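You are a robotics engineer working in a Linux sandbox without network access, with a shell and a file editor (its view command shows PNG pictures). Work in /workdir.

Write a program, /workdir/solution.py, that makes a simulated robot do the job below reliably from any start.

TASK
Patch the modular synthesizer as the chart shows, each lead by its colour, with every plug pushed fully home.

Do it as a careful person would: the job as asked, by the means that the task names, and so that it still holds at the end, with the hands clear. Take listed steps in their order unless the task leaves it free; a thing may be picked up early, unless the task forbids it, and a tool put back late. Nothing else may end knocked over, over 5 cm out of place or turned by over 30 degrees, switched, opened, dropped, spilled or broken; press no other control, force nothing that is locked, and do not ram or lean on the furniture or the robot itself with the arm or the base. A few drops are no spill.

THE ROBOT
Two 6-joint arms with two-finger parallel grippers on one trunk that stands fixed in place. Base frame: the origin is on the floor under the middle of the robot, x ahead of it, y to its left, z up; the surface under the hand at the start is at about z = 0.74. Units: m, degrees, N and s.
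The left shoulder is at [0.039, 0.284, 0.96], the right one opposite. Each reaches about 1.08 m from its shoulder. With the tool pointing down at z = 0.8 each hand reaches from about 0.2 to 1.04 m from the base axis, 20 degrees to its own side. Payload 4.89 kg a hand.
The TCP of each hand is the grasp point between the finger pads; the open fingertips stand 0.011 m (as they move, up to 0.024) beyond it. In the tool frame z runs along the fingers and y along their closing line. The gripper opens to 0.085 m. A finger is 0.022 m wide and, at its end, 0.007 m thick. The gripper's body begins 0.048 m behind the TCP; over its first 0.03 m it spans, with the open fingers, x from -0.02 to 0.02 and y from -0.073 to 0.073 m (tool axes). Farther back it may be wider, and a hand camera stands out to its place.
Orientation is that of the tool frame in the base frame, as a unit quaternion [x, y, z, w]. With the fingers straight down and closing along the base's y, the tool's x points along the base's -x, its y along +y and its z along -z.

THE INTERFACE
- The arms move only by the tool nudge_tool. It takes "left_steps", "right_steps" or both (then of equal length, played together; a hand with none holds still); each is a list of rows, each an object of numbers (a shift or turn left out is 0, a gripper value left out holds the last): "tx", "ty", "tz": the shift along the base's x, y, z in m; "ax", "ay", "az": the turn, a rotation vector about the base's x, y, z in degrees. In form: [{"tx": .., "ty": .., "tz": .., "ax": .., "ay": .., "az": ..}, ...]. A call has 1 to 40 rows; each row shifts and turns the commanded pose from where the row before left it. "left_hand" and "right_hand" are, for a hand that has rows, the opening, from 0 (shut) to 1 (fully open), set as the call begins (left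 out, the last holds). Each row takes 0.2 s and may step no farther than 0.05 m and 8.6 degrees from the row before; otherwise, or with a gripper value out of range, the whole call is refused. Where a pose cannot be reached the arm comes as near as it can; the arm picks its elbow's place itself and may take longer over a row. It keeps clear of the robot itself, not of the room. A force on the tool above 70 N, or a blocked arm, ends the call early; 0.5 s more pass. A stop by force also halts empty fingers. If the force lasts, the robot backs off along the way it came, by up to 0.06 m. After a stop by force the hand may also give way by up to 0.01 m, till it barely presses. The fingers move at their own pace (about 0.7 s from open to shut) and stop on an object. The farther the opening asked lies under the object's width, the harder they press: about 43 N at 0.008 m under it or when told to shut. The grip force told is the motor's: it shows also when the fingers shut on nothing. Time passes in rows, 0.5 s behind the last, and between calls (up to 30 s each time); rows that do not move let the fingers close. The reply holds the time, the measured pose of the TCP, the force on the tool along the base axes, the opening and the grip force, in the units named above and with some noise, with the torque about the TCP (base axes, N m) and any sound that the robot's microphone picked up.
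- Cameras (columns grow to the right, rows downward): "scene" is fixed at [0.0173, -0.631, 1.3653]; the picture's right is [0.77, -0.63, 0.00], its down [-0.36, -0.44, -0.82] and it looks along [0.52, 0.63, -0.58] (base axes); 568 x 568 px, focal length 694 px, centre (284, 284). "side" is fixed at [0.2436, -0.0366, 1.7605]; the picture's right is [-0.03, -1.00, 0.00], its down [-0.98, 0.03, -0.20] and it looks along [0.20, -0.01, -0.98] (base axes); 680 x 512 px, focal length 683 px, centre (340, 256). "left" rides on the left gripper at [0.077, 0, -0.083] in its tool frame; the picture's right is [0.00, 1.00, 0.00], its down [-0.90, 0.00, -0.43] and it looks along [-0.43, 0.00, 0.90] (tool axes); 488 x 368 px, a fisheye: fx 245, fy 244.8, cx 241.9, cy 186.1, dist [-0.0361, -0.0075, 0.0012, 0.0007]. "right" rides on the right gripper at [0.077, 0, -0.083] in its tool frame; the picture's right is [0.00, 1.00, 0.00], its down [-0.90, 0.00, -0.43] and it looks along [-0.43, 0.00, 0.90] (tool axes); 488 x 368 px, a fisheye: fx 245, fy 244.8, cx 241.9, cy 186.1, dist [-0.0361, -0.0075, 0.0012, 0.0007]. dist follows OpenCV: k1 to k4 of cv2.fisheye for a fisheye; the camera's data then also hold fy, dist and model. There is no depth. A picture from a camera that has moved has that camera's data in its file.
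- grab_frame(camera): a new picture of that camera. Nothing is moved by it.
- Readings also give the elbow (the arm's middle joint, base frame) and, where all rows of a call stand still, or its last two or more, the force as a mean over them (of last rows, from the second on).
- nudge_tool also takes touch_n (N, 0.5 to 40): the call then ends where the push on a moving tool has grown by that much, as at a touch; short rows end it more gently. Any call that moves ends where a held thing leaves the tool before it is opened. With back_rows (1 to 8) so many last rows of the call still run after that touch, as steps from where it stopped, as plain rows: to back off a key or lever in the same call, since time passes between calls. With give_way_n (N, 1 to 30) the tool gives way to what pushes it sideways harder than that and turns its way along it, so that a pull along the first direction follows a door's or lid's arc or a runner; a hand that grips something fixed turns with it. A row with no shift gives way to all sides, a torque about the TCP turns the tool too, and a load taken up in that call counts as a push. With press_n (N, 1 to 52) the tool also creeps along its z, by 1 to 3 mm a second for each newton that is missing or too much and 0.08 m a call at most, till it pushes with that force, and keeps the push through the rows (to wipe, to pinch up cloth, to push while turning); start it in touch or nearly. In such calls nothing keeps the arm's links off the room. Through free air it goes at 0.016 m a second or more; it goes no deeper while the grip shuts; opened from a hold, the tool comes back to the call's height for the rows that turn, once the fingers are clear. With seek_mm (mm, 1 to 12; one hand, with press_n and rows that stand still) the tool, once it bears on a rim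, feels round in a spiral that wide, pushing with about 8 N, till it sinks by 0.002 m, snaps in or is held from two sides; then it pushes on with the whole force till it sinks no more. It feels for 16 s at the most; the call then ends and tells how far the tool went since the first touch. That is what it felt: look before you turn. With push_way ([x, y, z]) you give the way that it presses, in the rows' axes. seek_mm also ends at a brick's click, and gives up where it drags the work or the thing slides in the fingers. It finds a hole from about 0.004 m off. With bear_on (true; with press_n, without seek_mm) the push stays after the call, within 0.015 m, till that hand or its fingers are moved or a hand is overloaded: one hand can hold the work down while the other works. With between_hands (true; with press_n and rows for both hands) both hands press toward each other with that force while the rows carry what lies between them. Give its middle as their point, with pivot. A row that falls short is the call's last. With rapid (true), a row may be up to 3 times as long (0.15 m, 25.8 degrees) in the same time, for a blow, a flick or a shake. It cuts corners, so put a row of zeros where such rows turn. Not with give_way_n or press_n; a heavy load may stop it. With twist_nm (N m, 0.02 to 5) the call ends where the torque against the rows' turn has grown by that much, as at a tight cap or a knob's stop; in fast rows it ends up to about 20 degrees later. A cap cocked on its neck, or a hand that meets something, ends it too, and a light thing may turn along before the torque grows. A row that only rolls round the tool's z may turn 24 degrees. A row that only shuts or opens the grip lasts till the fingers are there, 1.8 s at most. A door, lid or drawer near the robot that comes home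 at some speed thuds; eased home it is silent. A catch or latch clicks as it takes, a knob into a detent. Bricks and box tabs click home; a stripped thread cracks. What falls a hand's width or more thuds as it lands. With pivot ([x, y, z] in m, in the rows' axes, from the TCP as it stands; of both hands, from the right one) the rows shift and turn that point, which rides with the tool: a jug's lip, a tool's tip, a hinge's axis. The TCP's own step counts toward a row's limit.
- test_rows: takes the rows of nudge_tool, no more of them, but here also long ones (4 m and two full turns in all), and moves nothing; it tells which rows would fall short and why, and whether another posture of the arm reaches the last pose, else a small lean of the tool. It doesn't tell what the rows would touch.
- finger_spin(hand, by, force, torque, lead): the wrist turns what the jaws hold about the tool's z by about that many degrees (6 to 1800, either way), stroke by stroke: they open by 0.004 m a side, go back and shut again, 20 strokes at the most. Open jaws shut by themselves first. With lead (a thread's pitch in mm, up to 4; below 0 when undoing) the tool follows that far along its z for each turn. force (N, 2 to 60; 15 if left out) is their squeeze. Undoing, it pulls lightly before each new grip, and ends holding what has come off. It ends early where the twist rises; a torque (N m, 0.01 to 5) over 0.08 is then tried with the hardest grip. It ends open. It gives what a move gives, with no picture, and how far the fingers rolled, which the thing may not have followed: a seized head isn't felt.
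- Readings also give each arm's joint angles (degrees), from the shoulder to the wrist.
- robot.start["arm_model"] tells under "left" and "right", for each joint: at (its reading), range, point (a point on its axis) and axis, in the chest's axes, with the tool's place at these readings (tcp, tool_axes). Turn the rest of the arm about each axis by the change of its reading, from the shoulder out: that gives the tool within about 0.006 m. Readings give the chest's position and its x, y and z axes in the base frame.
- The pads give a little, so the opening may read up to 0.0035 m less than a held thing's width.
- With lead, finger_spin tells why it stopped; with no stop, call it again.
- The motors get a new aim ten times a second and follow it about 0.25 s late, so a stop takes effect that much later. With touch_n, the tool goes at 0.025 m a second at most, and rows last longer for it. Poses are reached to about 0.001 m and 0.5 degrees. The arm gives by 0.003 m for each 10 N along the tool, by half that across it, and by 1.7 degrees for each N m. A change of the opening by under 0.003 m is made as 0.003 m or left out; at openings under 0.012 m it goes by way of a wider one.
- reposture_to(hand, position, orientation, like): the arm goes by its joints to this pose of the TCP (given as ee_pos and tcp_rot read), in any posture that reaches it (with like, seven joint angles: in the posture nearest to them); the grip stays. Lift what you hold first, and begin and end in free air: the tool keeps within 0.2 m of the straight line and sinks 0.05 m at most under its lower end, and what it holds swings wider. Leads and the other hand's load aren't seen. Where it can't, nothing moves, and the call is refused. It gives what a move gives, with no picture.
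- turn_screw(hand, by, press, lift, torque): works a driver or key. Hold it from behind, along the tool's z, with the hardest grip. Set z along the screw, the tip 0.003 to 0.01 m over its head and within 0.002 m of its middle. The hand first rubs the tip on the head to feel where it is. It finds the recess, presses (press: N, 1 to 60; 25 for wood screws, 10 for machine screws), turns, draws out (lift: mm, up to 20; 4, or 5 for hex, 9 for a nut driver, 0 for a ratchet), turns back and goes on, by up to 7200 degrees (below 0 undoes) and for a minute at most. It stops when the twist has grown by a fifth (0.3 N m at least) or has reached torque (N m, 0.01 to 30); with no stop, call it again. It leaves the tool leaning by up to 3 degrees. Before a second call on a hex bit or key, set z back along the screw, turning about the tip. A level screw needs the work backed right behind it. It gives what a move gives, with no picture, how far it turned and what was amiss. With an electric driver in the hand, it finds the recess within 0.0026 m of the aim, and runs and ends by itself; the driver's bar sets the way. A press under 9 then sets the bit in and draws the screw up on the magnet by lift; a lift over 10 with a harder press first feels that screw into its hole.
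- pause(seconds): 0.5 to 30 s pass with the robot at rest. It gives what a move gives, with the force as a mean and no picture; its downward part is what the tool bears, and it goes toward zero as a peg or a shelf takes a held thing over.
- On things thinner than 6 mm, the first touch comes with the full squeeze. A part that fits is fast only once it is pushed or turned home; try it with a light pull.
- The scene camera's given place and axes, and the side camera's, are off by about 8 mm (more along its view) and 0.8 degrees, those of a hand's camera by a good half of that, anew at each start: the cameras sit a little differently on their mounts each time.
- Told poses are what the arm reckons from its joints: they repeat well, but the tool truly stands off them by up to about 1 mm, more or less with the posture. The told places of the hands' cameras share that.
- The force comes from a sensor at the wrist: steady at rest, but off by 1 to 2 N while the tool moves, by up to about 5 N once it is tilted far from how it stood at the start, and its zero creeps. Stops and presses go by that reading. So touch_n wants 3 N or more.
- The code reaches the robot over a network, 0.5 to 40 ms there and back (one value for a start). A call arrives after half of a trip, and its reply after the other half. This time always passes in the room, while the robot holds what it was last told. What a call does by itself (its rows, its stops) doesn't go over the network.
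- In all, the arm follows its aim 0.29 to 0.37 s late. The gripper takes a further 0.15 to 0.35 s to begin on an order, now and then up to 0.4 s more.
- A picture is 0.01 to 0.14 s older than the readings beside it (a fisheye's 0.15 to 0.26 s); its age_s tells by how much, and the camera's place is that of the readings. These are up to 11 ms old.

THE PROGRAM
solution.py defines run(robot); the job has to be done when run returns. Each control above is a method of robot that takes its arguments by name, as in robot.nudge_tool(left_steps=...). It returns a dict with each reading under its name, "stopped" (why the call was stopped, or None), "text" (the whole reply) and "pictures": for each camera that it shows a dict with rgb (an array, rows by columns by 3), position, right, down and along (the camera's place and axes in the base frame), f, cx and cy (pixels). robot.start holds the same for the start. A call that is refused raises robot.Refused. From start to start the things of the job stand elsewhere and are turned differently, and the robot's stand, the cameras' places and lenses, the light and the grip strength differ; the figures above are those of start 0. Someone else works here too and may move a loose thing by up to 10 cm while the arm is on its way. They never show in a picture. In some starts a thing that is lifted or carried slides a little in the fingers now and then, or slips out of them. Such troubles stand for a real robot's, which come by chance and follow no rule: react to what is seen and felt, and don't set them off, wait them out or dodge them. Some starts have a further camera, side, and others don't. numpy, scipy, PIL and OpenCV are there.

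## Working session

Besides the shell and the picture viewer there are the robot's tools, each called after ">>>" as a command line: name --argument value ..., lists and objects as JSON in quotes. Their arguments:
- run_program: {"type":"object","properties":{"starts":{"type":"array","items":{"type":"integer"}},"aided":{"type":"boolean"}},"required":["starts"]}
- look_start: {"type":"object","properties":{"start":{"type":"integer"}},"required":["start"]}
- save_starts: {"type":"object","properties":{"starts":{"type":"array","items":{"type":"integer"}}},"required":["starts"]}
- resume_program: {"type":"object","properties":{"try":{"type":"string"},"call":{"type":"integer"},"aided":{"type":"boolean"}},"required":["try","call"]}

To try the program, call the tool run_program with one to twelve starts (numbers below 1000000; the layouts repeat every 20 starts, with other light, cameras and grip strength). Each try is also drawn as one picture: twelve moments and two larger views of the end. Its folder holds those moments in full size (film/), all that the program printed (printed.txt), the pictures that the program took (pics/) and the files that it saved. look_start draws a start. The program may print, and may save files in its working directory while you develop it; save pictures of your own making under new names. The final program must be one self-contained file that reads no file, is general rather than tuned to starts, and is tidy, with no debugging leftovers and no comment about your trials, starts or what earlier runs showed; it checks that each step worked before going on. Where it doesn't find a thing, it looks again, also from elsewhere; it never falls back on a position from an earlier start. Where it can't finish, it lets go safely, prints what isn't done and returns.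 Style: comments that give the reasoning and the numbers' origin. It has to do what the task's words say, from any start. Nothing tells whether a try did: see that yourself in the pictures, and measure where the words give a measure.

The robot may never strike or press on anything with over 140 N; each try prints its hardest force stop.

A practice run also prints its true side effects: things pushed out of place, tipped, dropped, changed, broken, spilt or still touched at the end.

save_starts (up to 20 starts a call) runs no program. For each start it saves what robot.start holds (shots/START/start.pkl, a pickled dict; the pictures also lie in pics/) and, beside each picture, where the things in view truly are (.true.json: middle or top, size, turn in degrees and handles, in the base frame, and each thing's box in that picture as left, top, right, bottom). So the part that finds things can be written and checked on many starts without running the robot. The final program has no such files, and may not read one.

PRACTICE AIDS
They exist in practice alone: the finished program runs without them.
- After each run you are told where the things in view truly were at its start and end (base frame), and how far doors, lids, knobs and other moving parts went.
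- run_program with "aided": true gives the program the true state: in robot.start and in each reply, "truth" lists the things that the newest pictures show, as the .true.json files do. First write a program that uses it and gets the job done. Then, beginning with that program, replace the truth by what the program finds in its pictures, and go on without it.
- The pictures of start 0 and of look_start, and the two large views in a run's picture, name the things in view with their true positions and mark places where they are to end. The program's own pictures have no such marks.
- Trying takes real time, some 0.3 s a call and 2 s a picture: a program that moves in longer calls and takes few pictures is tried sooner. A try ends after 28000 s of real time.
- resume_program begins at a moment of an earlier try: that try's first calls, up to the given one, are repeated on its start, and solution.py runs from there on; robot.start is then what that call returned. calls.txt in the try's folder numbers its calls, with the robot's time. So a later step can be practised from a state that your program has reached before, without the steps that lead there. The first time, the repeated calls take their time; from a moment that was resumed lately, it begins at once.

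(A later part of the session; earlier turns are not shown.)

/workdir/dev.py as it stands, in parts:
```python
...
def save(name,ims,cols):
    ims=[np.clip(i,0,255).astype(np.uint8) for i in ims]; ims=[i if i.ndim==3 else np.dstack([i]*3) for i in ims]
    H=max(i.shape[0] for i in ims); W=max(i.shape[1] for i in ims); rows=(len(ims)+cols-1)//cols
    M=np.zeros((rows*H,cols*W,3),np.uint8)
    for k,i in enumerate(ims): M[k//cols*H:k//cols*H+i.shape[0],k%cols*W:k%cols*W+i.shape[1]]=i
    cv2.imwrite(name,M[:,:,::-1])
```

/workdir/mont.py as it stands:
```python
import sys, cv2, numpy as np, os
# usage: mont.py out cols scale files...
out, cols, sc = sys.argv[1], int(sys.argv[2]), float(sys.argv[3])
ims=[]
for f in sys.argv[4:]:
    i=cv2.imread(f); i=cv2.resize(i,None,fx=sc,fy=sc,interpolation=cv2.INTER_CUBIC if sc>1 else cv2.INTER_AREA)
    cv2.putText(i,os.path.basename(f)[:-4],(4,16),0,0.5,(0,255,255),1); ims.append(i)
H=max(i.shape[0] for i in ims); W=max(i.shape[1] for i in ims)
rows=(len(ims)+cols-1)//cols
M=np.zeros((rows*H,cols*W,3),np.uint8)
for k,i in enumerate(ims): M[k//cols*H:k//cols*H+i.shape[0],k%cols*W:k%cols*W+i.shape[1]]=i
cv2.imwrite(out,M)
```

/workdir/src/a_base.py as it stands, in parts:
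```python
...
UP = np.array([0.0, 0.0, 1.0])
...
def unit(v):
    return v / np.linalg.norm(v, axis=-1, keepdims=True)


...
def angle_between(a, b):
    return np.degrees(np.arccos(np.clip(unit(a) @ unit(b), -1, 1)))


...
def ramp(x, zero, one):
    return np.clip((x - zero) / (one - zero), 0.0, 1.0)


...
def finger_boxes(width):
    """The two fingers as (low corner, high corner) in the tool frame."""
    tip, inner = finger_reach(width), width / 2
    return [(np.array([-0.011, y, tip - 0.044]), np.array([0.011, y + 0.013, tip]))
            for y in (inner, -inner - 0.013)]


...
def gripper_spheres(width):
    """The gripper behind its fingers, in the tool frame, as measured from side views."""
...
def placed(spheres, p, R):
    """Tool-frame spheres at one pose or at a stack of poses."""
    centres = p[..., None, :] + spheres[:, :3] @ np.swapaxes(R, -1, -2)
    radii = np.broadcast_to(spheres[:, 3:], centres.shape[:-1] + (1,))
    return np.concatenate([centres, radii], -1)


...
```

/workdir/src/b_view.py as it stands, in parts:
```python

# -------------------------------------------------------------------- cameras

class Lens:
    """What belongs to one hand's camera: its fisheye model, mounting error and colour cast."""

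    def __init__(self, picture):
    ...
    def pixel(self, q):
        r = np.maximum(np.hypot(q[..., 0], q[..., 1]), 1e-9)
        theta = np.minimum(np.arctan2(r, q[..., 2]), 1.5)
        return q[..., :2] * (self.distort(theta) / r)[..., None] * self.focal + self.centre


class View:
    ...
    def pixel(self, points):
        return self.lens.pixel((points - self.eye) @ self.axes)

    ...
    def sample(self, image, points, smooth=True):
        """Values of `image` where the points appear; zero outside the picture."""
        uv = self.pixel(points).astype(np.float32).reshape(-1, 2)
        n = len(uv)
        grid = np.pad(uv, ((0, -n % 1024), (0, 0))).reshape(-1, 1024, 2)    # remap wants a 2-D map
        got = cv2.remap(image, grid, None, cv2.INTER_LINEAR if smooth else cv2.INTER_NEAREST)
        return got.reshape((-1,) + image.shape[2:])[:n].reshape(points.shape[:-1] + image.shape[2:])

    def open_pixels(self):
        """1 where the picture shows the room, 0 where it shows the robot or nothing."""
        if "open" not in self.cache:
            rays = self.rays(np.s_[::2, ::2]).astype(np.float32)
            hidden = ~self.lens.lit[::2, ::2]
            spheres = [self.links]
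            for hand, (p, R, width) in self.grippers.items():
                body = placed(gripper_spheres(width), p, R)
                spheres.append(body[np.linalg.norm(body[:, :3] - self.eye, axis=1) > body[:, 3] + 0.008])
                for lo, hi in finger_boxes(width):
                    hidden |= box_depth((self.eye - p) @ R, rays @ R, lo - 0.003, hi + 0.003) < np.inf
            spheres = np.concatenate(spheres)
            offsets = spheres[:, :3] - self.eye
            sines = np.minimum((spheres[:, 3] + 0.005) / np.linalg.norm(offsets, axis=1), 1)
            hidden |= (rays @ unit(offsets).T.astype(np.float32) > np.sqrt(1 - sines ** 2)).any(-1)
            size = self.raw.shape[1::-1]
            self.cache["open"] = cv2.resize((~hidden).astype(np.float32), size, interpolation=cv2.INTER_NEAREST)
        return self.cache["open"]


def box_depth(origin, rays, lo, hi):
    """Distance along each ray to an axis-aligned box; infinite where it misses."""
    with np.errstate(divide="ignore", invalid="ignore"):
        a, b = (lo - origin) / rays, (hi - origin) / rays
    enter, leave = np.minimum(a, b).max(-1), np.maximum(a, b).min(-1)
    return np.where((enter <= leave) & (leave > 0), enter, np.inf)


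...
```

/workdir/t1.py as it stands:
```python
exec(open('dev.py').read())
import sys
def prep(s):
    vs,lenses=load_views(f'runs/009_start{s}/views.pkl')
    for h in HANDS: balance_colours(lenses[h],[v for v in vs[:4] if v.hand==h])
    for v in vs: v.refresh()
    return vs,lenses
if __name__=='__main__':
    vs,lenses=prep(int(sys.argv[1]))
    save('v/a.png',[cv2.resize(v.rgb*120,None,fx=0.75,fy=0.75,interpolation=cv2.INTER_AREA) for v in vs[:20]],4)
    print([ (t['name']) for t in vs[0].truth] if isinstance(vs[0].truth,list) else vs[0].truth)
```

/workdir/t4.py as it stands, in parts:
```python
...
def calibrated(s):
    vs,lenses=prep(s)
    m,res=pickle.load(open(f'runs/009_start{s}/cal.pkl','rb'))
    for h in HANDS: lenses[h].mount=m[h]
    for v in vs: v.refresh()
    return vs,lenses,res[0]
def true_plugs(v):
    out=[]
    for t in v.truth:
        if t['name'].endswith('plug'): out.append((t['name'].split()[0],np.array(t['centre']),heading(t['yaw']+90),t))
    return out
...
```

```bash
cd /workdir; head -45 runs/004_start0/printed.txt | cut -c1-150; echo; head -30 runs/005_start0/printed.txt | cut -c1-150; cat e5.py | head -50
```

```text
[-0.0194 -0.0041  0.0409]
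[0.4344 0.0741 0.804 ]
 left [0.4153, 0.0703, 0.8649] F [2.63, -2.13, 0.37] M [0.2, 0.29, 0.27] w 0.012 42.9 stop None t 23.1 q [46.0, 23.2, 0.0, 133.7, 184.1, 127.3, 49.8] 
 left [0.4148, 0.0695, 0.849] F [2.33, -2.25, 0.7] M [0.26, 0.32, 0.33] w 0.012 42.7 stop None t 25.6 q [46.1, 26.0, 0.0, 133.7, 186.8, 127.4, 49.9] {
[{'name': 'yellow plug', 'centre': [0.434, 0.074, 0.832], 'size': [0.012, 0.012, 0.049], 'yaw': -78.0, 'tilt': 1, 'foot_top_z': [0.808, 0.857]}, {'nam
 left [0.4149, 0.0693, 0.8471] F [2.44, -2.4, 0.82] M [0.22, 0.39, 0.31] w 0.012 42.3 stop None t 27.5 q [46.1, 26.3, 0.0, 133.8, 187.2, 127.4, 49.9] 
 left [0.4159, 0.0703, 0.8459] F [2.24, -2.2, 0.74] M [0.2, 0.34, 0.3] w 0.012 43.1 stop None t 29.1 q [46.0, 26.4, 0.0, 133.8, 187.5, 127.3, 49.8] {}
 left [0.4144, 0.0701, 0.8451] F [2.58, -2.03, 0.67] M [0.22, 0.36, 0.3] w 0.012 42.7 stop None t 30.8 q [46.1, 26.6, 0.0, 133.9, 187.6, 127.4, 49.9] 
 left [0.4148, 0.0709, 0.8441] F [2.47, -2.21, 0.59] M [0.24, 0.34, 0.32] w 0.012 43.4 stop None t 32.5 q [46.0, 26.8, 0.0, 134.0, 188.0, 127.3, 49.8]
 left [0.4148, 0.0698, 0.8421] F [2.43, -2.13, 0.22] M [0.26, 0.31, 0.31] w 0.012 42.7 stop None t 34.1 q [46.1, 27.1, 0.0, 133.8, 188.1, 127.4, 49.9]
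 left [0.4148, 0.0698, 0.8421] F [2.44, -2.15, 0.16] M [0.27, 0.27, 0.32] w 0.012 42.9 stop None t 35.6 q [46.1, 27.1, 0.0, 133.8, 188.1, 127.4, 49.9]
 left [0.4157, 0.0705, 0.8411] F [2.17, -2.0, 0.62] M [0.2, 0.3, 0.26] w 0.012 42.8 stop None t 37.2 q [46.0, 27.3, 0.0, 133.9, 188.4, 127.3, 49.8] {}
 left [0.4148, 0.0696, 0.8401] F [2.95, -2.08, 0.67] M [0.21, 0.41, 0.31] w 0.012 42.8 stop None t 38.9 q [46.1, 27.5, 0.0, 133.8, 188.5, 127.4, 49.9]
 left [0.4149, 0.0696, 0.8393] F [2.83, -2.0, 0.84] M [0.18, 0.42, 0.29] w 0.012 42.4 stop None t 40.6 q [46.1, 27.7, 0.0, 133.8, 188.7, 127.4, 49.9] 
 left [0.4154, 0.0702, 0.8372] F [2.68, -2.03, 0.61] M [0.22, 0.37, 0.31] w 0.012 43.0 stop None t 42.2 q [46.0, 28.0, 0.0, 133.9, 189.1, 127.3, 49.8]
 left [0.4154, 0.0702, 0.8372] F [2.73, -2.04, 0.54] M [0.24, 0.38, 0.33] w 0.012 42.7 stop None t 43.7 q [46.0, 28.0, 0.0, 133.9, 189.1, 127.3, 49.8]
 left [0.4147, 0.0693, 0.8355] F [2.7, -2.27, 0.82] M [0.24, 0.34, 0.32] w 0.012 42.9 stop None t 45.3 q [46.1, 28.3, 0.0, 133.8, 189.3, 127.4, 50.0] 
 left [0.4147, 0.0708, 0.8349] F [2.47, -2.39, 0.65] M [0.23, 0.35, 0.31] w 0.012 43.3 stop None t 46.8 q [46.0, 28.4, 0.0, 134.0, 189.6, 127.3, 49.8]
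 left [0.4156, 0.0701, 0.8337] F [2.55, -2.01, 0.55] M [0.18, 0.31, 0.27] w 0.012 42.7 stop None t 48.5 q [46.0, 28.6, 0.0, 133.9, 189.7, 127.3, 49.8]
 left [0.415, 0.0694, 0.8327] F [2.76, -2.0, 0.62] M [0.19, 0.38, 0.29] w 0.012 42.6 stop None t 49.9 q [46.1, 28.8, 0.0, 133.8, 189.7, 127.4, 49.9] {
 left [0.4147, 0.0704, 0.8321] F [2.74, -2.23, 0.93] M [0.21, 0.36, 0.29] w 0.012 43.2 stop None t 51.6 q [46.0, 28.9, 0.0, 134.0, 190.1, 127.3, 49.8]
 left [0.4157, 0.0698, 0.8311] F [2.77, -1.52, 1.15] M [0.25, 0.35, 0.32] w 0.012 42.3 stop None t 53.2 q [46.0, 29.1, 0.0, 133.8, 190.1, 127.4, 49.8]
 left [0.4154, 0.0701, 0.8309] F [4.97, -3.31, 3.06] M [0.18, 0.18, 0.26] w 0.012 42.9 stop None t 54.9 q [46.1, 29.3, 0.0, 134.0, 190.8, 127.4, 49.7]
 left [0.4151, 0.0701, 0.8295] F [5.78, -3.15, 5.04] M [0.16, 0.06, 0.22] w 0.012 42.9 stop None t 56.8 q [46.1, 29.7, 0.0, 134.0, 191.4, 127.6, 49.8]
 left [0.4149, 0.0703, 0.8283] F [5.95, -2.89, 6.3] M [0.2, 0.1, 0.26] w 0.012 42.9 stop None t 58.4 q [46.2, 30.0, 0.0, 134.0, 191.7, 127.6, 49.8] {}
[{'name': 'yellow plug', 'centre': [0.435, 0.075, 0.812], 'size': [0.012, 0.012, 0.049], 'yaw': -78.0, 'tilt': 0, 'foot_top_z': [0.787, 0.837]}, {'nam

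[0.4151, 0.0704, 0.8306] [5.28, -3.48, 4.8] [0.435, 0.075, 0.814] 0 []
[0.4151, 0.0701, 0.829] [3.71, -2.27, 4.63] [0.435, 0.075, 0.812] 0 []
[0.4149, 0.0703, 0.8288] [4.83, -3.11, 5.15] [0.435, 0.075, 0.812] 0 []
[0.4153, 0.07, 0.826] [3.89, -2.24, 3.1] [0.435, 0.075, 0.81] 0 []
[0.4151, 0.0701, 0.8256] [5.49, -3.39, 2.64] [0.435, 0.075, 0.809] 0 []
[0.4155, 0.07, 0.8252] [3.55, -1.97, 5.14] [0.435, 0.075, 0.809] 0 []
[0.4153, 0.0702, 0.8249] [5.27, -3.23, 6.03] [0.435, 0.075, 0.809] 0 []
[0.415, 0.0699, 0.8245] [3.44, -1.7, 8.26] [0.435, 0.075, 0.808] 0 []
[0.415, 0.0699, 0.8241] [4.24, -2.33, 9.21] [0.435, 0.075, 0.808] 0 []
[0.4147, 0.0701, 0.8236] [5.13, -2.91, 10.96] [0.435, 0.075, 0.807] 0 []
[0.4149, 0.0699, 0.8231] [2.85, -1.11, 13.2] [0.435, 0.075, 0.807] 0 []
[0.4149, 0.0699, 0.8229] [2.65, -0.75, 14.09] [0.435, 0.075, 0.807] 0 []
[0.415, 0.07, 0.8189] [3.9, -1.66, 7.91] [0.435, 0.075, 0.803] 0 ['heard: snap']
[0.4149, 0.0701, 0.8187] [5.6, -3.01, 8.53] [0.435, 0.075, 0.803] 0 []
[0.4149, 0.07, 0.8187] [3.44, -1.42, 11.88] [0.435, 0.075, 0.803] 0 []
[0.4148, 0.07, 0.8186] [3.15, -0.91, 14.4] [0.435, 0.075, 0.803] 0 []
[0.4148, 0.0699, 0.8186] [2.97, -0.62, 16.86] [0.435, 0.075, 0.802] 1 []
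[0.4147, 0.0699, 0.8185] [2.78, -0.33, 19.3] [0.435, 0.075, 0.802] 1 []
[0.4146, 0.0699, 0.8185] [2.66, -0.12, 21.95] [0.434, 0.075, 0.802] 1 []
[0.4146, 0.0698, 0.8184] [2.64, 0.03, 24.55] [0.434, 0.075, 0.802] 1 []
[0.4146, 0.0697, 0.8185] [2.66, 0.22, 27.0] [0.434, 0.075, 0.802] 1 []
[0.4146, 0.0696, 0.8184] [2.8, 0.49, 29.87] [0.434, 0.075, 0.802] 1 []
 left [0.4147, 0.0698, 0.8185] F [5.71, -1.89, 22.48] M [0.31, -0.12, 0.32] w 0.012 42.5 stop None t 89.0 q [46.5, 32.3, 0.0, 133.9, 194.2, 128.4, 50.
grip left [0.4147, 0.0698, 0.8186] F [3.17, -2.29, 0.95] M [0.23, 0.38, 0.34] w 0.0252 0.1 stop None t 92.2 q [46.5, 32.3, 0.0, 133.9, 194.2, 128.4, 5
[{'name': 'yellow plug', 'centre': [0.435, 0.075, 0.803], 'size': [0.012, 0.012, 0.049], 'yaw': -78.0, 'tilt': 0, 'foot_top_z': [0.778, 0.827]}, {'nam
 left [0.3583, 0.0579, 0.8652] F [2.5, -2.03, 0.62] M [0.24, 0.37, 0.32] w 0.0252 0.2 stop None t 95.1 q [53.3, 20.6, 0.0, 135.8, 178.5, 130.3, 57.9] 
[{'name': 'yellow plug', 'centre': [0.435, 0.075, 0.803], 'size': [0.012, 0.012, 0.049], 'yaw': -78.0, 'tilt': 0, 'foot_top_z': [0.778, 0.827]}, {'nam
 left [0.3496, 0.2005, 1.0508] F [-0.94, 0.27, 0.39] M [0.1, 0.02, 0.0] w 0.0252 0.0 stop None t 97.9 q [15.5, -20.5, 0.0, 120.1, 99.6, 89.9, 15.5] {}
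[{'name': 'yellow plug', 'centre': [0.435, 0.075, 0.803], 'size': [0.012, 0.012, 0.049], 'yaw': -78.0, 'tilt': 0, 'foot_top_z': [0.778, 0.827]}, {'nam
def run(robot):
    x=X(robot)
    J=np.array([0.4150,0.0700,0.8325])  # TCP with the tip level with the jack's top
    x.move('left',J+[0,0,0.01],step=0.01)
    def heard(r): return [l for l in r['text'].split('\n') if not l.startswith(('left_','right_','chest','t:','left joints'))]
    for d in [(1,0),(-1,0),(0,1),(0,-1),(1.6,0),(-1.6,0),(0,1.6),(0,-1.6),(2.3,0),(-2.3,0),(0,2.3),(0,-2.3),(3.2,0),(0,3.2)]:
        P=J+np.r_[d,0]*1e-3
        for k in range(2): x.r=robot.nudge_tool(left_steps=[dict(zip(('tx','ty','tz'),map(float,P+[0,0,0.003]-x.pose('left')[0]))),{'tx':0.},{'tx':0.}])
        p0=x.pose('left')[0]; f0=np.array(x.r['left_mean force'])
        x.r=robot.nudge_tool(left_steps=[{'tz':-0.001}]*8+[{'tx':0.}]*3)
        print(d,((p0-J)*1e3).round(1),((x.pose('left')[0]-J)*1e3).round(1),(np.array(x.r['left_mean force'])-f0).round(1),heard(x.r))
        x.r=robot.nudge_tool(left_steps=[{'tz':0.002}]*4+[{'tx':0.}]*1)
    for d in [(3,0),(0,-3.5)]:
        P=J+np.r_[d,0]*1e-3
        x.move('left',P+[0,0,0.002])
        x.r=robot.nudge_tool(left_steps=[{'tx':0.}]*3,press_n=8,seek_mm=5,push_way=[0,0,-1])
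        print(d,x.r['t'],((x.pose('left')[0]-J)*1e3).round(1),x.r['stopped'],heard(x.r)); x.grab('left'); print(x.plugs('yellow')[0])
        x.r=robot.nudge_tool(left_steps=[{'tz':0.002}]*8+[{'tx':0.}]*1)
    x.move('left',J+[0,0,0.002])
    x.r=robot.nudge_tool(left_steps=[{'tz':-0.001}]*26+[{'tx':0.}]*3); x.show('left'); print(heard(x.r))
    x.r=robot.nudge_tool(left_steps=[{'tz':0.001}]*8+[{'tx':0.}]*3); x.show('left')
    for k in range(14):
        x.r=robot.nudge_tool(left_steps=[{'tz':0.001}]+[{'tx':0.}]*3); x.grab('left')
        print(x.r['left_ee_pos'],x.r['left_mean force'],[t['centre'] for t in x.truth if t['name'] in('yellow plug','modular synthesizer')],heard(x.r))
```

```bash
cd /workdir; python3 - <<'EOF'
s=open('src/b_view.py').read()
a=s.index('    def open_pixels(self):'); b=s.index('def box_depth')
s=s[:a]+'''    def free_range(self):
        """How far each pixel sees before it meets the robot; zero in the black corners."""
        if "range" not in self.cache:
            rays = self.rays(np.s_[::2, ::2]).astype(np.float32)
            depth = np.where(self.lens.lit[::2, ::2], FAR, 0.0)
            spheres = [self.links]
            for p, R, width in self.grippers.values():
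                body = placed(gripper_spheres(width), p, R)
                spheres.append(body[np.linalg.norm(body[:, :3] - self.eye, axis=1) > body[:, 3] + 0.008])
                for lo, hi in finger_boxes(width):
                    depth = np.minimum(depth, box_depth((self.eye - p) @ R, rays @ R, lo - 0.0015, hi + 0.0015))
            spheres = np.concatenate(spheres)
            distances = np.linalg.norm(spheres[:, :3] - self.eye, axis=1)
            cones = np.sqrt(1 - np.minimum((spheres[:, 3] + 0.003) / distances, 1) ** 2)
            hit = rays @ unit(spheres[:, :3] - self.eye).T.astype(np.float32) > cones
            depth = np.minimum(depth, np.where(hit, (distances - spheres[:, 3]).astype(np.float32), FAR).min(-1))
            size = self.raw.shape[1::-1]
            self.cache["range"] = cv2.resize(depth.astype(np.float32), size, interpolation=cv2.INTER_NEAREST)
        return self.cache["range"]

    def open_pixels(self):
        """1 where the picture surely shows the room and not the robot, else 0."""
        if "open" not in self.cache:
            self.cache["open"] = cv2.erode((self.free_range() == FAR).astype(np.float32), np.ones((7, 7)))
        return self.cache["open"]

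    def sees(self, points):
        return self.sample(self.free_range(), points, False) > np.linalg.norm(points - self.eye, axis=-1)


'''+s[b:]
s=s.replace('''# -------------------------------------------------------------------- cameras
''','''# -------------------------------------------------------------------- cameras

FAR = 10.0

''')
open('src/b_view.py','w').write(s)
EOF
cat > src/d_plugs.py <<'EOF'


# ---------------------------------------------------------------------- plugs

# Hue (degrees) and saturation of each lead once the table is made neutral. Shade and blur
# change a pixel's brightness but leave its hue within about 3 degrees.
LEAD_COLOURS = {"red": (2.0, 0.65), "orange": (22.0, 0.76), "yellow": (46.5, 0.76),
                "green": (133.0, 0.52), "blue": (222.5, 0.63)}

PIN_LENGTH, BARREL_LENGTH, BARREL_RADIUS = 0.014, 0.025, 0.006
# The outline behind the barrel's face as (distance, radius): the barrel, then its strain relief.
OUTLINE = np.array([(s, BARREL_RADIUS) for s in np.linspace(0.002, 0.022, 6)] + [(0.029, 0.0038), (0.032, 0.0036)])


class Plug:
    """A plug by the middle of its barrel's face and the way from there to its cord."""

    def __init__(self, face, back, score=0.0):
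        self.face, self.back, self.score = face, back, score
        self.tip, self.middle = face - PIN_LENGTH * back, face + BARREL_LENGTH / 2 * back

    def carried(self, p, R):
        """This plug, given in a tool frame, in the base frame."""
        return Plug(p + R @ self.face, R @ self.back, self.score)

    def seen_from(self, p, R):
        return Plug((self.face - p) @ R, self.back @ R, self.score)


def coloured(view, colour):
    """For each pixel, the share of it that a lead of this colour covers."""
    if colour not in view.cache:
        hue, saturation, value = cv2.split(cv2.cvtColor(cv2.GaussianBlur(view.rgb, (0, 0), 0.5), cv2.COLOR_RGB2HSV))
        own_hue, own_saturation = LEAD_COLOURS[colour]
        chroma = saturation * value * ramp(np.abs((hue - own_hue + 180) % 360 - 180), 12, 7)
        # Saturation tells a lead from duller things (the 0.1 mutes the grain in black parts);
        # the comparison with the nearby peak puts the edge halfway whatever lies behind it.
        strong = chroma / (value + 0.1) / (0.92 * own_saturation)
        edge = chroma / (cv2.dilate(chroma, np.ones((5, 5))) + 0.01)
        view.cache[colour] = np.minimum(np.minimum(strong, edge / 0.9), 1).astype(np.float32)
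    return view.cache[colour]


def signed_distance(share, zoom):
    """Distance in pixels to the half-share edge, positive inside, on a grid `zoom` times finer."""
    inside = (cv2.resize(share, None, fx=zoom, fy=zoom, interpolation=cv2.INTER_LINEAR) > 0.5).astype(np.uint8)
    inner, outer = (np.minimum(cv2.distanceTransform(m, cv2.DIST_L2, 5), 1000) for m in (inside, 1 - inside))
    return np.where(inside, inner - 0.5, 0.5 - outer) / zoom


def barrel_points(views, colour, lo, hi):
    """The likeliest points in a box to lie in a barrel: of the right thickness from all sides."""
    points = np.stack(np.meshgrid(*[np.arange(a, b, 0.004, np.float32) for a, b in zip(lo, hi)]), -1).reshape(-1, 3)
    hits = np.zeros(len(points))
    for view in views:
        hits += view.sample(coloured(view, colour), points) > 0.5
    points = points[hits >= 2]
    if not len(points):
        return []
    total, weight = 0.0, 0.5
    for view in views:
        depth = signed_distance(coloured(view, colour), 1).astype(np.float32)
        radius = BARREL_RADIUS * view.lens.focal[0] / np.linalg.norm(points - view.eye, axis=1)
        own, around = (view.sample(m, points) / radius for m in (depth, cv2.dilate(depth, np.ones((9, 9)))))
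        seen = view.sees(points)
        total = total + seen * ramp(own, 0.25, 0.75) * ramp(around, 1.8, 1.3)
        weight = weight + seen
    score, best = total / weight, []
    while len(best) < 10 and score.max() > 0.2:
        best.append(points[score.argmax()])
        score[np.linalg.norm(points - best[-1], axis=1) < 0.015] = 0
    return best


def picture_axes(view, face, back):
    """Across and along a plug as the camera sees it, and how far its face bulges out in that view."""
    sight = unit(face - view.eye)
    across = unit(np.cross(back, sight) + 1e-9)
    return across, np.cross(sight, across), BARREL_RADIUS * np.abs((back * sight).sum(-1, keepdims=True))


def plug_score(views, colour, face, back):
    """For stacks of poses: 1 where a plug's inside has the colour and all round it has not."""
    inside = [(s, a) for s in (0.003, 0.009, 0.015, 0.021) for a in (-0.003, 0.003)] + [(0.029, 0), (0.034, 0), (0.039, 0)]
    beside = [(s, a) for s in (0.003, 0.012, 0.021, 0.034) for a in (-0.0095, 0.0095)]
    s, a = np.array(inside + beside + [(0, -0.003), (0, 0), (0, 0.003)], np.float32).T[..., None]
    is_inside = np.arange(len(s)) < len(inside)
    ahead = np.arange(len(s))[:, None] >= len(inside + beside)
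    total, weight = 0.0, 0.2
    for view in views:
        across, along, bulge = (v[:, None] for v in picture_axes(view, face, back))
        points = face[:, None] + s * back[:, None] + a * across - ahead * (bulge + 0.004) * along
        share, seen = ramp(view.sample(coloured(view, colour), points), 0.2, 0.7), view.sees(points)
        within, without = ((share * seen)[:, k].sum(1) / np.maximum(seen[:, k].sum(1), 1) for k in (is_inside, ~is_inside))
        in_view = seen[:, is_inside].mean(1)
        total, weight = total + in_view * (within - 1.5 * without), weight + in_view
    return total / weight


def fit_plug(views, colour, plug, pads=None):
    """Lay a plug's outline on the colour's edges in all views.

    `pads` is the pose of a hand that holds it; its pads keep the plug in their middle plane.
    """
    zoom, maps = 3, []
    for view in views:
        half = int(0.045 * view.lens.focal[0] / np.linalg.norm(plug.middle - view.eye))
        corner = np.round(view.pixel(plug.middle)) - half
        crop = cv2.getRectSubPix(coloured(view, colour), (2 * half + 1,) * 2, tuple(map(float, corner + half)))
        maps.append((corner, signed_distance(crop, zoom)))
    sideways = np.linalg.svd(plug.back[None])[2][1:]
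    arc = np.radians([35, 60, 120, 145])[:, None]       # the pin hides the middle of the face's rim

    def pose(x):
        return plug.face + 0.01 * x[:3], unit(plug.back + 0.3 * x[3:] @ sideways)

    def outline(view, face, back):
        across, along, bulge = picture_axes(view, face, back)
        sides = [face + OUTLINE[:, :1] * back + k * OUTLINE[:, 1:] * across for k in (-1, 1)]
        return np.concatenate(sides + [face + BARREL_RADIUS * np.cos(arc) * across - bulge * np.sin(arc) * along])

    def residuals(x, seen, tolerance):
        face, back = pose(x)
        out = [x]
        for view, (corner, distance), use in zip(views, maps, seen):
            uv = (view.pixel(outline(view, face, back)[use]) - corner + 0.5) * zoom - 0.5
            e = ndimage.map_coordinates(distance, uv.T[::-1], order=1, mode="nearest") / 0.5    # good to half a pixel
            out.append(e / np.sqrt(1 + (e / tolerance) ** 2))
        if pads is not None:
            out.append([(face - pads[0]) @ pads[1][:, 1] / 0.0002, back @ pads[1][:, 1] / 0.005])
        return np.concatenate(out)

    x = np.zeros(5)
    for tolerance in (6.0, 2.0):
        seen = [view.sees(outline(view, *pose(x))) for view in views]
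        x = optimize.least_squares(lambda y: residuals(y - 1, seen, tolerance), x + 1, diff_step=0.01, max_nfev=20).x - 1
    face, back = pose(x)
    return Plug(face, back, float(plug_score(views, colour, face[None], back[None])[0]))


def all_ways(count=300):
    """Unit vectors spread evenly over the sphere."""
    z, a = np.linspace(-1, 1, count), np.arange(count) * np.pi * (3 - np.sqrt(5))
    return np.stack([np.sqrt(1 - z * z) * np.cos(a), np.sqrt(1 - z * z) * np.sin(a), z], -1)


def find_plugs(views, colour, lo, hi):
    """The plugs of this colour in a box, in any attitude, the surest first."""
    backs = np.repeat(all_ways(), 6, 0)
    behind = np.tile(np.linspace(0.003, 0.023, 6), len(backs) // 6)[:, None]
    found = []
    for point in barrel_points(views, colour, lo, hi):
        faces = point - behind * backs
        scores = plug_score(views, colour, faces, backs)
        if scores.max() > 0.25:
            found.append(fit_plug(views, colour, Plug(faces[scores.argmax()], backs[scores.argmax()])))
    distinct = []
    for plug in sorted(found, key=lambda p: -p.score):
        if all(np.linalg.norm(plug.middle - other.middle) > 0.011 for other in distinct):
            distinct.append(plug)
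    return distinct
EOF
cat > t5.py <<'EOF'
exec(open('t4.py').read().split("if __name__=='__main__'")[0])
for s in map(int,sys.argv[1:]):
    vs,lenses,p=calibrated(s)
    tp=true_plugs(vs[0])
    for c in LEAD_COLOURS:
        t0=time.time()
        P=find_plugs(vs[:4],c,(0.15,-0.6,0.742),(0.9,0.6,0.77))
        out=[]
        for q in P[:4]:
            e=[(np.linalg.norm(q.face+0.0105*q.back-C),C,d) for cc,C,d,t in tp if cc==c]; e=min(e,key=lambda x:x[0])
            v=(q.face+0.0105*q.back-e[1])*1000
            out.append('%.2f'%q.score+(' [%.1f %.1f %.1f|%.0f]'%(v@e[2],v@np.cross(UP,e[2]),v[2],angle_between(q.back,e[2])) if e[0]<0.015 else ' FALSE'+str(q.face.round(2))))
        print(s,c,'%.1fs'%(time.time()-t0),' '.join(out))
EOF
python3 t5.py 0 1 2 5 6 7 9 10 11 15
```

```text
0 red 1.8s 0.92 [1.4 -1.3 1.4|5] 0.92 [1.0 -0.8 1.0|3] 0.78 FALSE[0.74 0.01 0.75] 0.74 FALSE[0.74 0.03 0.74]
0 orange 1.2s 0.91 [1.5 -0.2 -0.2|8] 0.85 [2.6 -0.7 -0.5|10] 0.68 FALSE[ 0.21 -0.17  0.77] 0.68 FALSE[ 0.71 -0.13  0.78]
0 yellow 1.2s 0.86 [2.0 -0.3 0.2|2] 0.86 [1.4 -0.3 0.1|3] 0.79 FALSE[0.7  0.16 0.78] 0.76 FALSE[0.7  0.2  0.78]
0 green 1.2s 0.88 [2.5 -0.4 -0.3|9] 0.87 [3.1 -0.3 -0.0|9] 0.72 FALSE[0.71 0.11 0.77] 0.31 FALSE[0.46 0.36 0.75]
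0 blue 1.0s 0.89 [1.5 -0.5 0.3|1] 0.87 [1.1 -0.1 0.2|1] 0.83 FALSE[ 0.73 -0.06  0.75] 0.82 FALSE[ 0.75 -0.07  0.74]
1 red 1.2s 0.92 [0.3 -0.3 1.3|1] 0.91 [-0.2 -0.2 0.7|2] 0.77 FALSE[ 0.65 -0.03  0.77] 0.59 FALSE[ 0.65 -0.05  0.77]
1 orange 1.0s 0.92 [1.7 -0.1 -0.2|2] 0.89 [3.0 -0.4 -0.2|3] 0.49 FALSE[ 0.77 -0.22  0.74] 0.38 FALSE[ 0.65 -0.52  0.78]
1 yellow 1.1s 0.84 [1.2 -1.0 0.8|4] 0.84 [1.0 -0.2 0.2|5] 0.81 FALSE[ 0.35 -0.59  0.76] 0.81 FALSE[ 0.35 -0.55  0.77]
1 green 1.2s 0.86 [1.9 0.2 0.2|1] 0.85 [2.1 -0.2 0.6|2] 0.78 FALSE[0.47 0.49 0.76] 0.69 FALSE[0.65 0.03 0.76]
1 blue 0.8s 0.89 [2.9 -0.2 -0.0|4] 0.82 [2.8 -0.8 -0.6|5] 0.67 FALSE[ 0.65 -0.13  0.78]
2 red 1.2s 0.89 [1.7 0.3 1.4|3] 0.86 [1.4 -0.5 1.3|4] 0.70 FALSE[ 0.74 -0.02  0.78] 0.66 FALSE[ 0.77 -0.03  0.76]
2 orange 1.5s 0.93 [2.5 -0.1 2.1|4] 0.92 [1.8 -0.7 1.4|7] 0.74 FALSE[ 0.75 -0.19  0.77] 0.70 FALSE[ 0.39 -0.08  0.73]
2 yellow 1.6s 0.91 [0.2 0.7 1.0|2] 0.90 [0.4 0.6 1.2|3] 0.77 FALSE[0.75 0.14 0.79] 0.65 FALSE[0.78 0.14 0.76]
2 green 0.9s 0.81 [-0.7 -0.4 -2.5|23] 0.77 [1.4 -0.5 -2.0|14] 0.50 FALSE[0.51 0.31 0.75]
2 blue 1.6s 0.91 [1.8 -0.5 -0.3|9] 0.85 [1.3 -0.4 0.0|6] 0.63 FALSE[ 0.75 -0.15  0.77] 0.62 FALSE[ 0.77 -0.13  0.75]
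5 red 1.8s 0.82 [0.8 0.1 -0.0|3] 0.81 FALSE[0.65 0.04 0.77] 0.79 [1.7 0.3 -1.3|1] 0.77 FALSE[0.3  0.31 0.77]
5 orange 1.5s 0.92 [2.2 0.4 0.9|4] 0.88 [1.6 0.9 2.0|12] 0.75 FALSE[ 0.65 -0.12  0.79] 0.68 FALSE[0.27 0.1  0.75]
5 yellow 1.1s 0.78 [2.0 -0.2 -0.9|1] 0.75 [2.5 -0.3 -0.9|4] 0.66 FALSE[0.39 0.42 0.79] 0.65 FALSE[0.63 0.17 0.78]
5 green 1.0s 0.86 [0.5 -0.8 -1.2|1] 0.86 [0.5 -1.0 -1.4|1] 0.46 FALSE[0.65 0.12 0.75] 0.41 FALSE[0.46 0.43 0.75]
5 blue 1.2s 0.86 [1.0 -1.2 0.6|4] 0.56 FALSE[ 0.67 -0.06  0.76] 0.43 FALSE[ 0.68 -0.06  0.74] 0.42 FALSE[ 0.66 -0.09  0.77]
6 red 1.2s 0.90 [1.6 -1.6 2.3|2] 0.87 [1.1 -1.3 2.2|2] 0.83 FALSE[0.76 0.03 0.75] 0.67 FALSE[0.76 0.01 0.74]
6 orange 1.1s 0.93 [1.5 -0.3 -0.0|7] 0.93 [1.7 -0.3 -0.3|5] 0.86 FALSE[ 0.73 -0.17  0.8 ] 0.57 FALSE[ 0.78 -0.59  0.77]
6 yellow 1.0s 0.90 FALSE[ 0.45 -0.55  0.77] 0.89 [0.9 -0.1 1.9|4] 0.89 [1.3 -0.4 1.8|4] 0.72 FALSE[ 0.45 -0.58  0.76]
6 green 1.2s 0.79 [1.0 0.1 0.8|8] 0.78 [1.1 0.5 1.0|9] 0.76 FALSE[0.77 0.11 0.73] 0.73 FALSE[0.55 0.47 0.75]
6 blue 1.1s 0.89 [2.7 0.1 -0.1|3] 0.68 FALSE[ 0.8  -0.08  0.72] 0.66 FALSE[ 0.75 -0.09  0.76] 0.64 FALSE[ 0.76 -0.06  0.76]
7 red 1.1s 0.93 [1.9 0.2 0.9|3] 0.92 [1.2 -0.2 1.0|3] 0.76 FALSE[0.79 0.04 0.75] 0.73 FALSE[0.77 0.05 0.77]
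7 orange 1.1s 0.94 [1.1 -0.1 1.7|1] 0.94 [1.2 -0.4 1.4|0] 0.89 FALSE[ 0.74 -0.16  0.79] 0.73 FALSE[ 0.78 -0.13  0.76]
7 yellow 1.1s 0.91 [1.8 -0.2 1.0|4] 0.90 FALSE[0.75 0.21 0.79] 0.89 [1.6 -0.8 1.3|5] 0.61 FALSE[0.76 0.19 0.78]
7 green 1.0s 0.86 FALSE[0.81 0.12 0.74] 0.85 FALSE[0.78 0.12 0.76] 0.77 [0.8 -0.1 0.2|13] 0.74 [0.3 -0.3 -0.8|3]
7 blue 1.0s 0.89 FALSE[ 0.78 -0.04  0.76] 0.87 FALSE[ 0.83 -0.07  0.72] 0.85 [1.8 -0.6 -0.6|4] 0.84 [1.5 -0.2 0.4|3]
9 red 1.5s 0.87 [3.0 -0.5 -1.1|17] 0.84 [3.8 -0.6 -0.4|7] 0.76 FALSE[ 0.81 -0.01  0.77] 0.76 FALSE[ 0.82 -0.    0.75]
9 orange 1.1s 0.94 [2.2 -0.1 2.3|2] 0.94 [2.9 -0.3 2.6|1] 0.78 FALSE[ 0.81 -0.18  0.76] 0.74 FALSE[ 0.84 -0.18  0.74]
9 yellow 1.1s 0.90 FALSE[ 0.45 -0.55  0.76] 0.89 FALSE[ 0.45 -0.59  0.75] 0.85 [2.6 -0.8 1.6|5] 0.84 [3.1 -1.8 1.4|6]
9 green 1.3s 0.85 [1.5 -0.5 -0.2|6] 0.84 [1.9 -0.4 0.1|2] 0.71 FALSE[0.56 0.46 0.75]
9 blue 1.0s 0.89 [1.4 -1.2 -0.7|6] 0.86 [1.8 -1.1 -0.3|3] 0.79 FALSE[ 0.83 -0.07  0.74] 0.74 FALSE[ 0.85 -0.09  0.73]
10 red 1.4s 0.93 [0.4 1.1 0.2|1] 0.93 [1.4 1.0 0.2|2] 0.73 FALSE[0.71 0.08 0.8 ] 0.69 FALSE[0.7  0.03 0.79]
10 orange 1.1s 0.93 [1.0 -0.1 1.1|3] 0.93 [0.1 0.2 0.8|2] 0.72 FALSE[ 0.69 -0.08  0.78] 0.70 FALSE[ 0.67 -0.13  0.79]
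10 yellow 1.2s 0.91 [1.6 0.1 1.1|1] 0.88 [1.8 -0.6 1.4|5] 0.60 FALSE[0.74 0.19 0.79] 0.49 FALSE[0.87 0.21 0.74]
10 green 1.1s 0.80 [0.6 0.4 -1.7|4] 0.76 [0.9 -0.2 -2.1|3] 0.48 FALSE[0.5  0.3  0.82] 0.32 FALSE[0.54 0.44 0.73]
10 blue 1.2s 0.80 FALSE[0.71 0.   0.79] 0.80 [-0.2 0.7 -2.2|1] 0.80 FALSE[ 0.7  -0.05  0.78] 0.75 [-0.0 0.5 -2.1|1]
11 red 1.7s 0.83 FALSE[0.77 0.08 0.78] 0.77 [12.5 -2.0 1.2|10] 0.77 FALSE[0.78 0.03 0.78] 0.65 FALSE[0.78 0.06 0.78]
11 orange 1.4s 0.95 [1.3 -1.2 1.6|1] 0.95 [1.4 -0.4 1.4|1] 0.73 FALSE[ 0.8  -0.08  0.78] 0.66 FALSE[ 0.79 -0.53  0.78]
11 yellow 1.4s 0.91 FALSE[ 0.45 -0.5   0.76] 0.88 [1.7 0.2 0.5|8] 0.88 [2.0 -0.5 0.7|5] 0.85 FALSE[ 0.45 -0.54  0.76]
11 green 1.3s 0.90 [1.7 -0.3 0.4|4] 0.90 [2.1 -0.5 0.5|6] 0.84 FALSE[0.75 0.16 0.78] 0.77 FALSE[0.54 0.5  0.77]
11 blue 1.5s 0.94 [0.7 -0.2 -0.1|2] 0.94 [0.7 0.3 -0.5|1] 0.79 FALSE[ 0.79 -0.05  0.78] 0.71 FALSE[0.79 0.   0.78]
15 red 1.2s 0.77 [2.0 -1.6 1.8|16] 0.76 FALSE[0.88 0.19 0.75] 0.75 FALSE[0.9  0.17 0.74] 0.72 FALSE[0.91 0.19 0.73]
15 orange 1.1s 0.88 [1.1 1.0 -4.4|1] 0.85 [1.2 1.5 -4.8|4] 0.72 FALSE[0.88 0.01 0.75] 0.70 FALSE[0.86 0.02 0.77]
15 yellow 1.9s 0.79 [2.8 -0.9 -0.1|3] 0.78 [3.3 -0.7 -0.4|4] 0.78 FALSE[ 0.5  -0.55  0.74] 0.60 FALSE[0.91 0.37 0.73]
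15 green 1.5s 0.74 FALSE[0.6  0.53 0.8 ] 0.73 [2.9 -1.9 -1.4|12] 0.71 [3.4 -1.5 -1.6|12] 0.70 FALSE[0.61 0.51 0.75]
15 blue 1.9s 0.92 [2.2 -0.5 0.4|1] 0.92 [2.9 -0.7 1.0|2] 0.80 FALSE[0.89 0.1  0.75] 0.72 FALSE[0.91 0.09 0.73]
```

```bash
cd /workdir; ls runs/006_start0/pics/*.png runs/007_start0/pics/*.png | tr '\n' ' '; python3 mont.py v/a.png 5 0.6 $(ls runs/006_start0/pics/*right.png | head -15)
```

```text
runs/006_start0/pics/020_side.png runs/006_start0/pics/022_side.png runs/006_start0/pics/025_side.png runs/006_start0/pics/027_side.png runs/006_start0/pics/029_side.png runs/006_start0/pics/031_side.png runs/006_start0/pics/035_scene.png runs/006_start0/pics/036_side.png runs/006_start0/pics/037_right.png runs/006_start0/pics/038_left.png runs/006_start0/pics/040_side.png runs/006_start0/pics/042_side.png runs/006_start0/pics/044_side.png runs/006_start0/pics/047_scene.png runs/006_start0/pics/048_right.png runs/006_start0/pics/051_right.png runs/006_start0/pics/052_scene.png runs/006_start0/pics/054_right.png runs/006_start0/pics/057_right.png runs/007_start0/pics/029_scene.png runs/007_start0/pics/104_left.png runs/007_start0/pics/109_left.png runs/007_start0/pics/116_left.png runs/007_start0/pics/118_left.png runs/007_start0/pics/120_left.png runs/007_start0/pics/122_left.png runs/007_start0/pics/125_left.png runs/007_start0/pics/127_left.png runs/007_start0/pics/129_left.png runs/007_start0/pics/131_left.png runs/007_start0/pics/133_left.png runs/007_start0/pics/135_left.png runs/007_start0/pics/137_left.png runs/007_start0/pics/140_left.png runs/007_start0/pics/142_left.png runs/007_start0/pics/144_left.png 
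```

View /workdir/v/a.png

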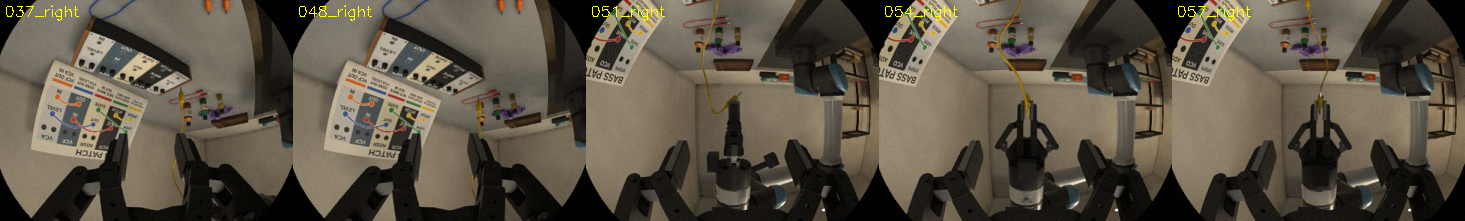

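```bash
cd /workdir; cat > t6.py <<'EOF'
exec(open('t4.py').read().split("if __name__=='__main__'")[0])
S,A=np.meshgrid(np.arange(-0.02,0.065,0.0002),np.arange(-0.012,0.0121,0.0002))
acc=[];acc2=[];errs=[]
for s in (0,1,2,5,6,7,9,10,11,15):
    vs,lenses,p=calibrated(s)
    for c,C,d,t in true_plugs(vs[0]):
        pl=Plug(C-0.0105*d,d)
        use=[v for v in vs[4:] if np.linalg.norm(v.eye-C)<0.32 and v.sees(np.array([pl.tip,pl.face+0.05*d])).all()]
        if len(use)<4: continue
        q=fit_plug(use,c,pl); e=(q.face-pl.face)*1000; errs.append([e@d,e@np.cross(UP,d),e[2],angle_between(q.back,d)])
        for v in use:
            across,along,bulge=picture_axes(v,q.face,q.back)
            if bulge[0]<0.0015:
                P=q.face+S[...,None]*q.back+A[...,None]*across
                acc.append(v.sample(coloured(v,c),P)); acc2.append(v.sample(v.rgb,P).mean(-1))
errs=np.array(errs); print(len(errs),errs.mean(0),errs.std(0),len(acc))
m=np.mean(acc,0); g=np.mean(acc2,0)
print([(round(S[0,k]*1000),round(float((m[:,k]>0.5).sum()*0.1),1)) for k in range(90,420,10)])
print([(round(S[0,k]*1000,1),round(float(m[60,k]),2)) for k in range(85,120,3)])
save('v/a.png',[cv2.resize(m*255,None,fx=2,fy=2),cv2.resize(g*200,None,fx=2,fy=2)],1)
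EOF
python3 t6.py
```

```text
12 [ 0.922  -0.5171 -0.4236  1.7859] [0.6589 0.4352 0.4361 1.1365] 30
[(-2, 0.0), (0, 4.9), (2, 5.7), (4, 5.7), (6, 5.8), (8, 5.8), (10, 5.8), (12, 5.9), (14, 5.9), (16, 5.9), (18, 5.9), (20, 5.9), (22, 5.7), (24, 5.1), (26, 4.2), (28, 3.8), (30, 3.5), (32, 3.2), (34, 2.8), (36, 2.4), (38, 2.3), (40, 2.3), (42, 2.2), (44, 2.2), (46, 2.2), (48, 2.3), (50, 2.2), (52, 2.3), (54, 2.2), (56, 2.2), (58, 2.2), (60, 2.2), (62, 2.2)]
[(np.float64(-3.0), 0.09), (np.float64(-2.4), 0.18), (np.float64(-1.8), 0.31), (np.float64(-1.2), 0.46), (np.float64(-0.6), 0.62), (np.float64(-0.0), 0.76), (np.float64(0.6), 0.86), (np.float64(1.2), 0.93), (np.float64(1.8), 0.97), (np.float64(2.4), 0.98), (np.float64(3.0), 0.99), (np.float64(3.6), 1.0)]
```

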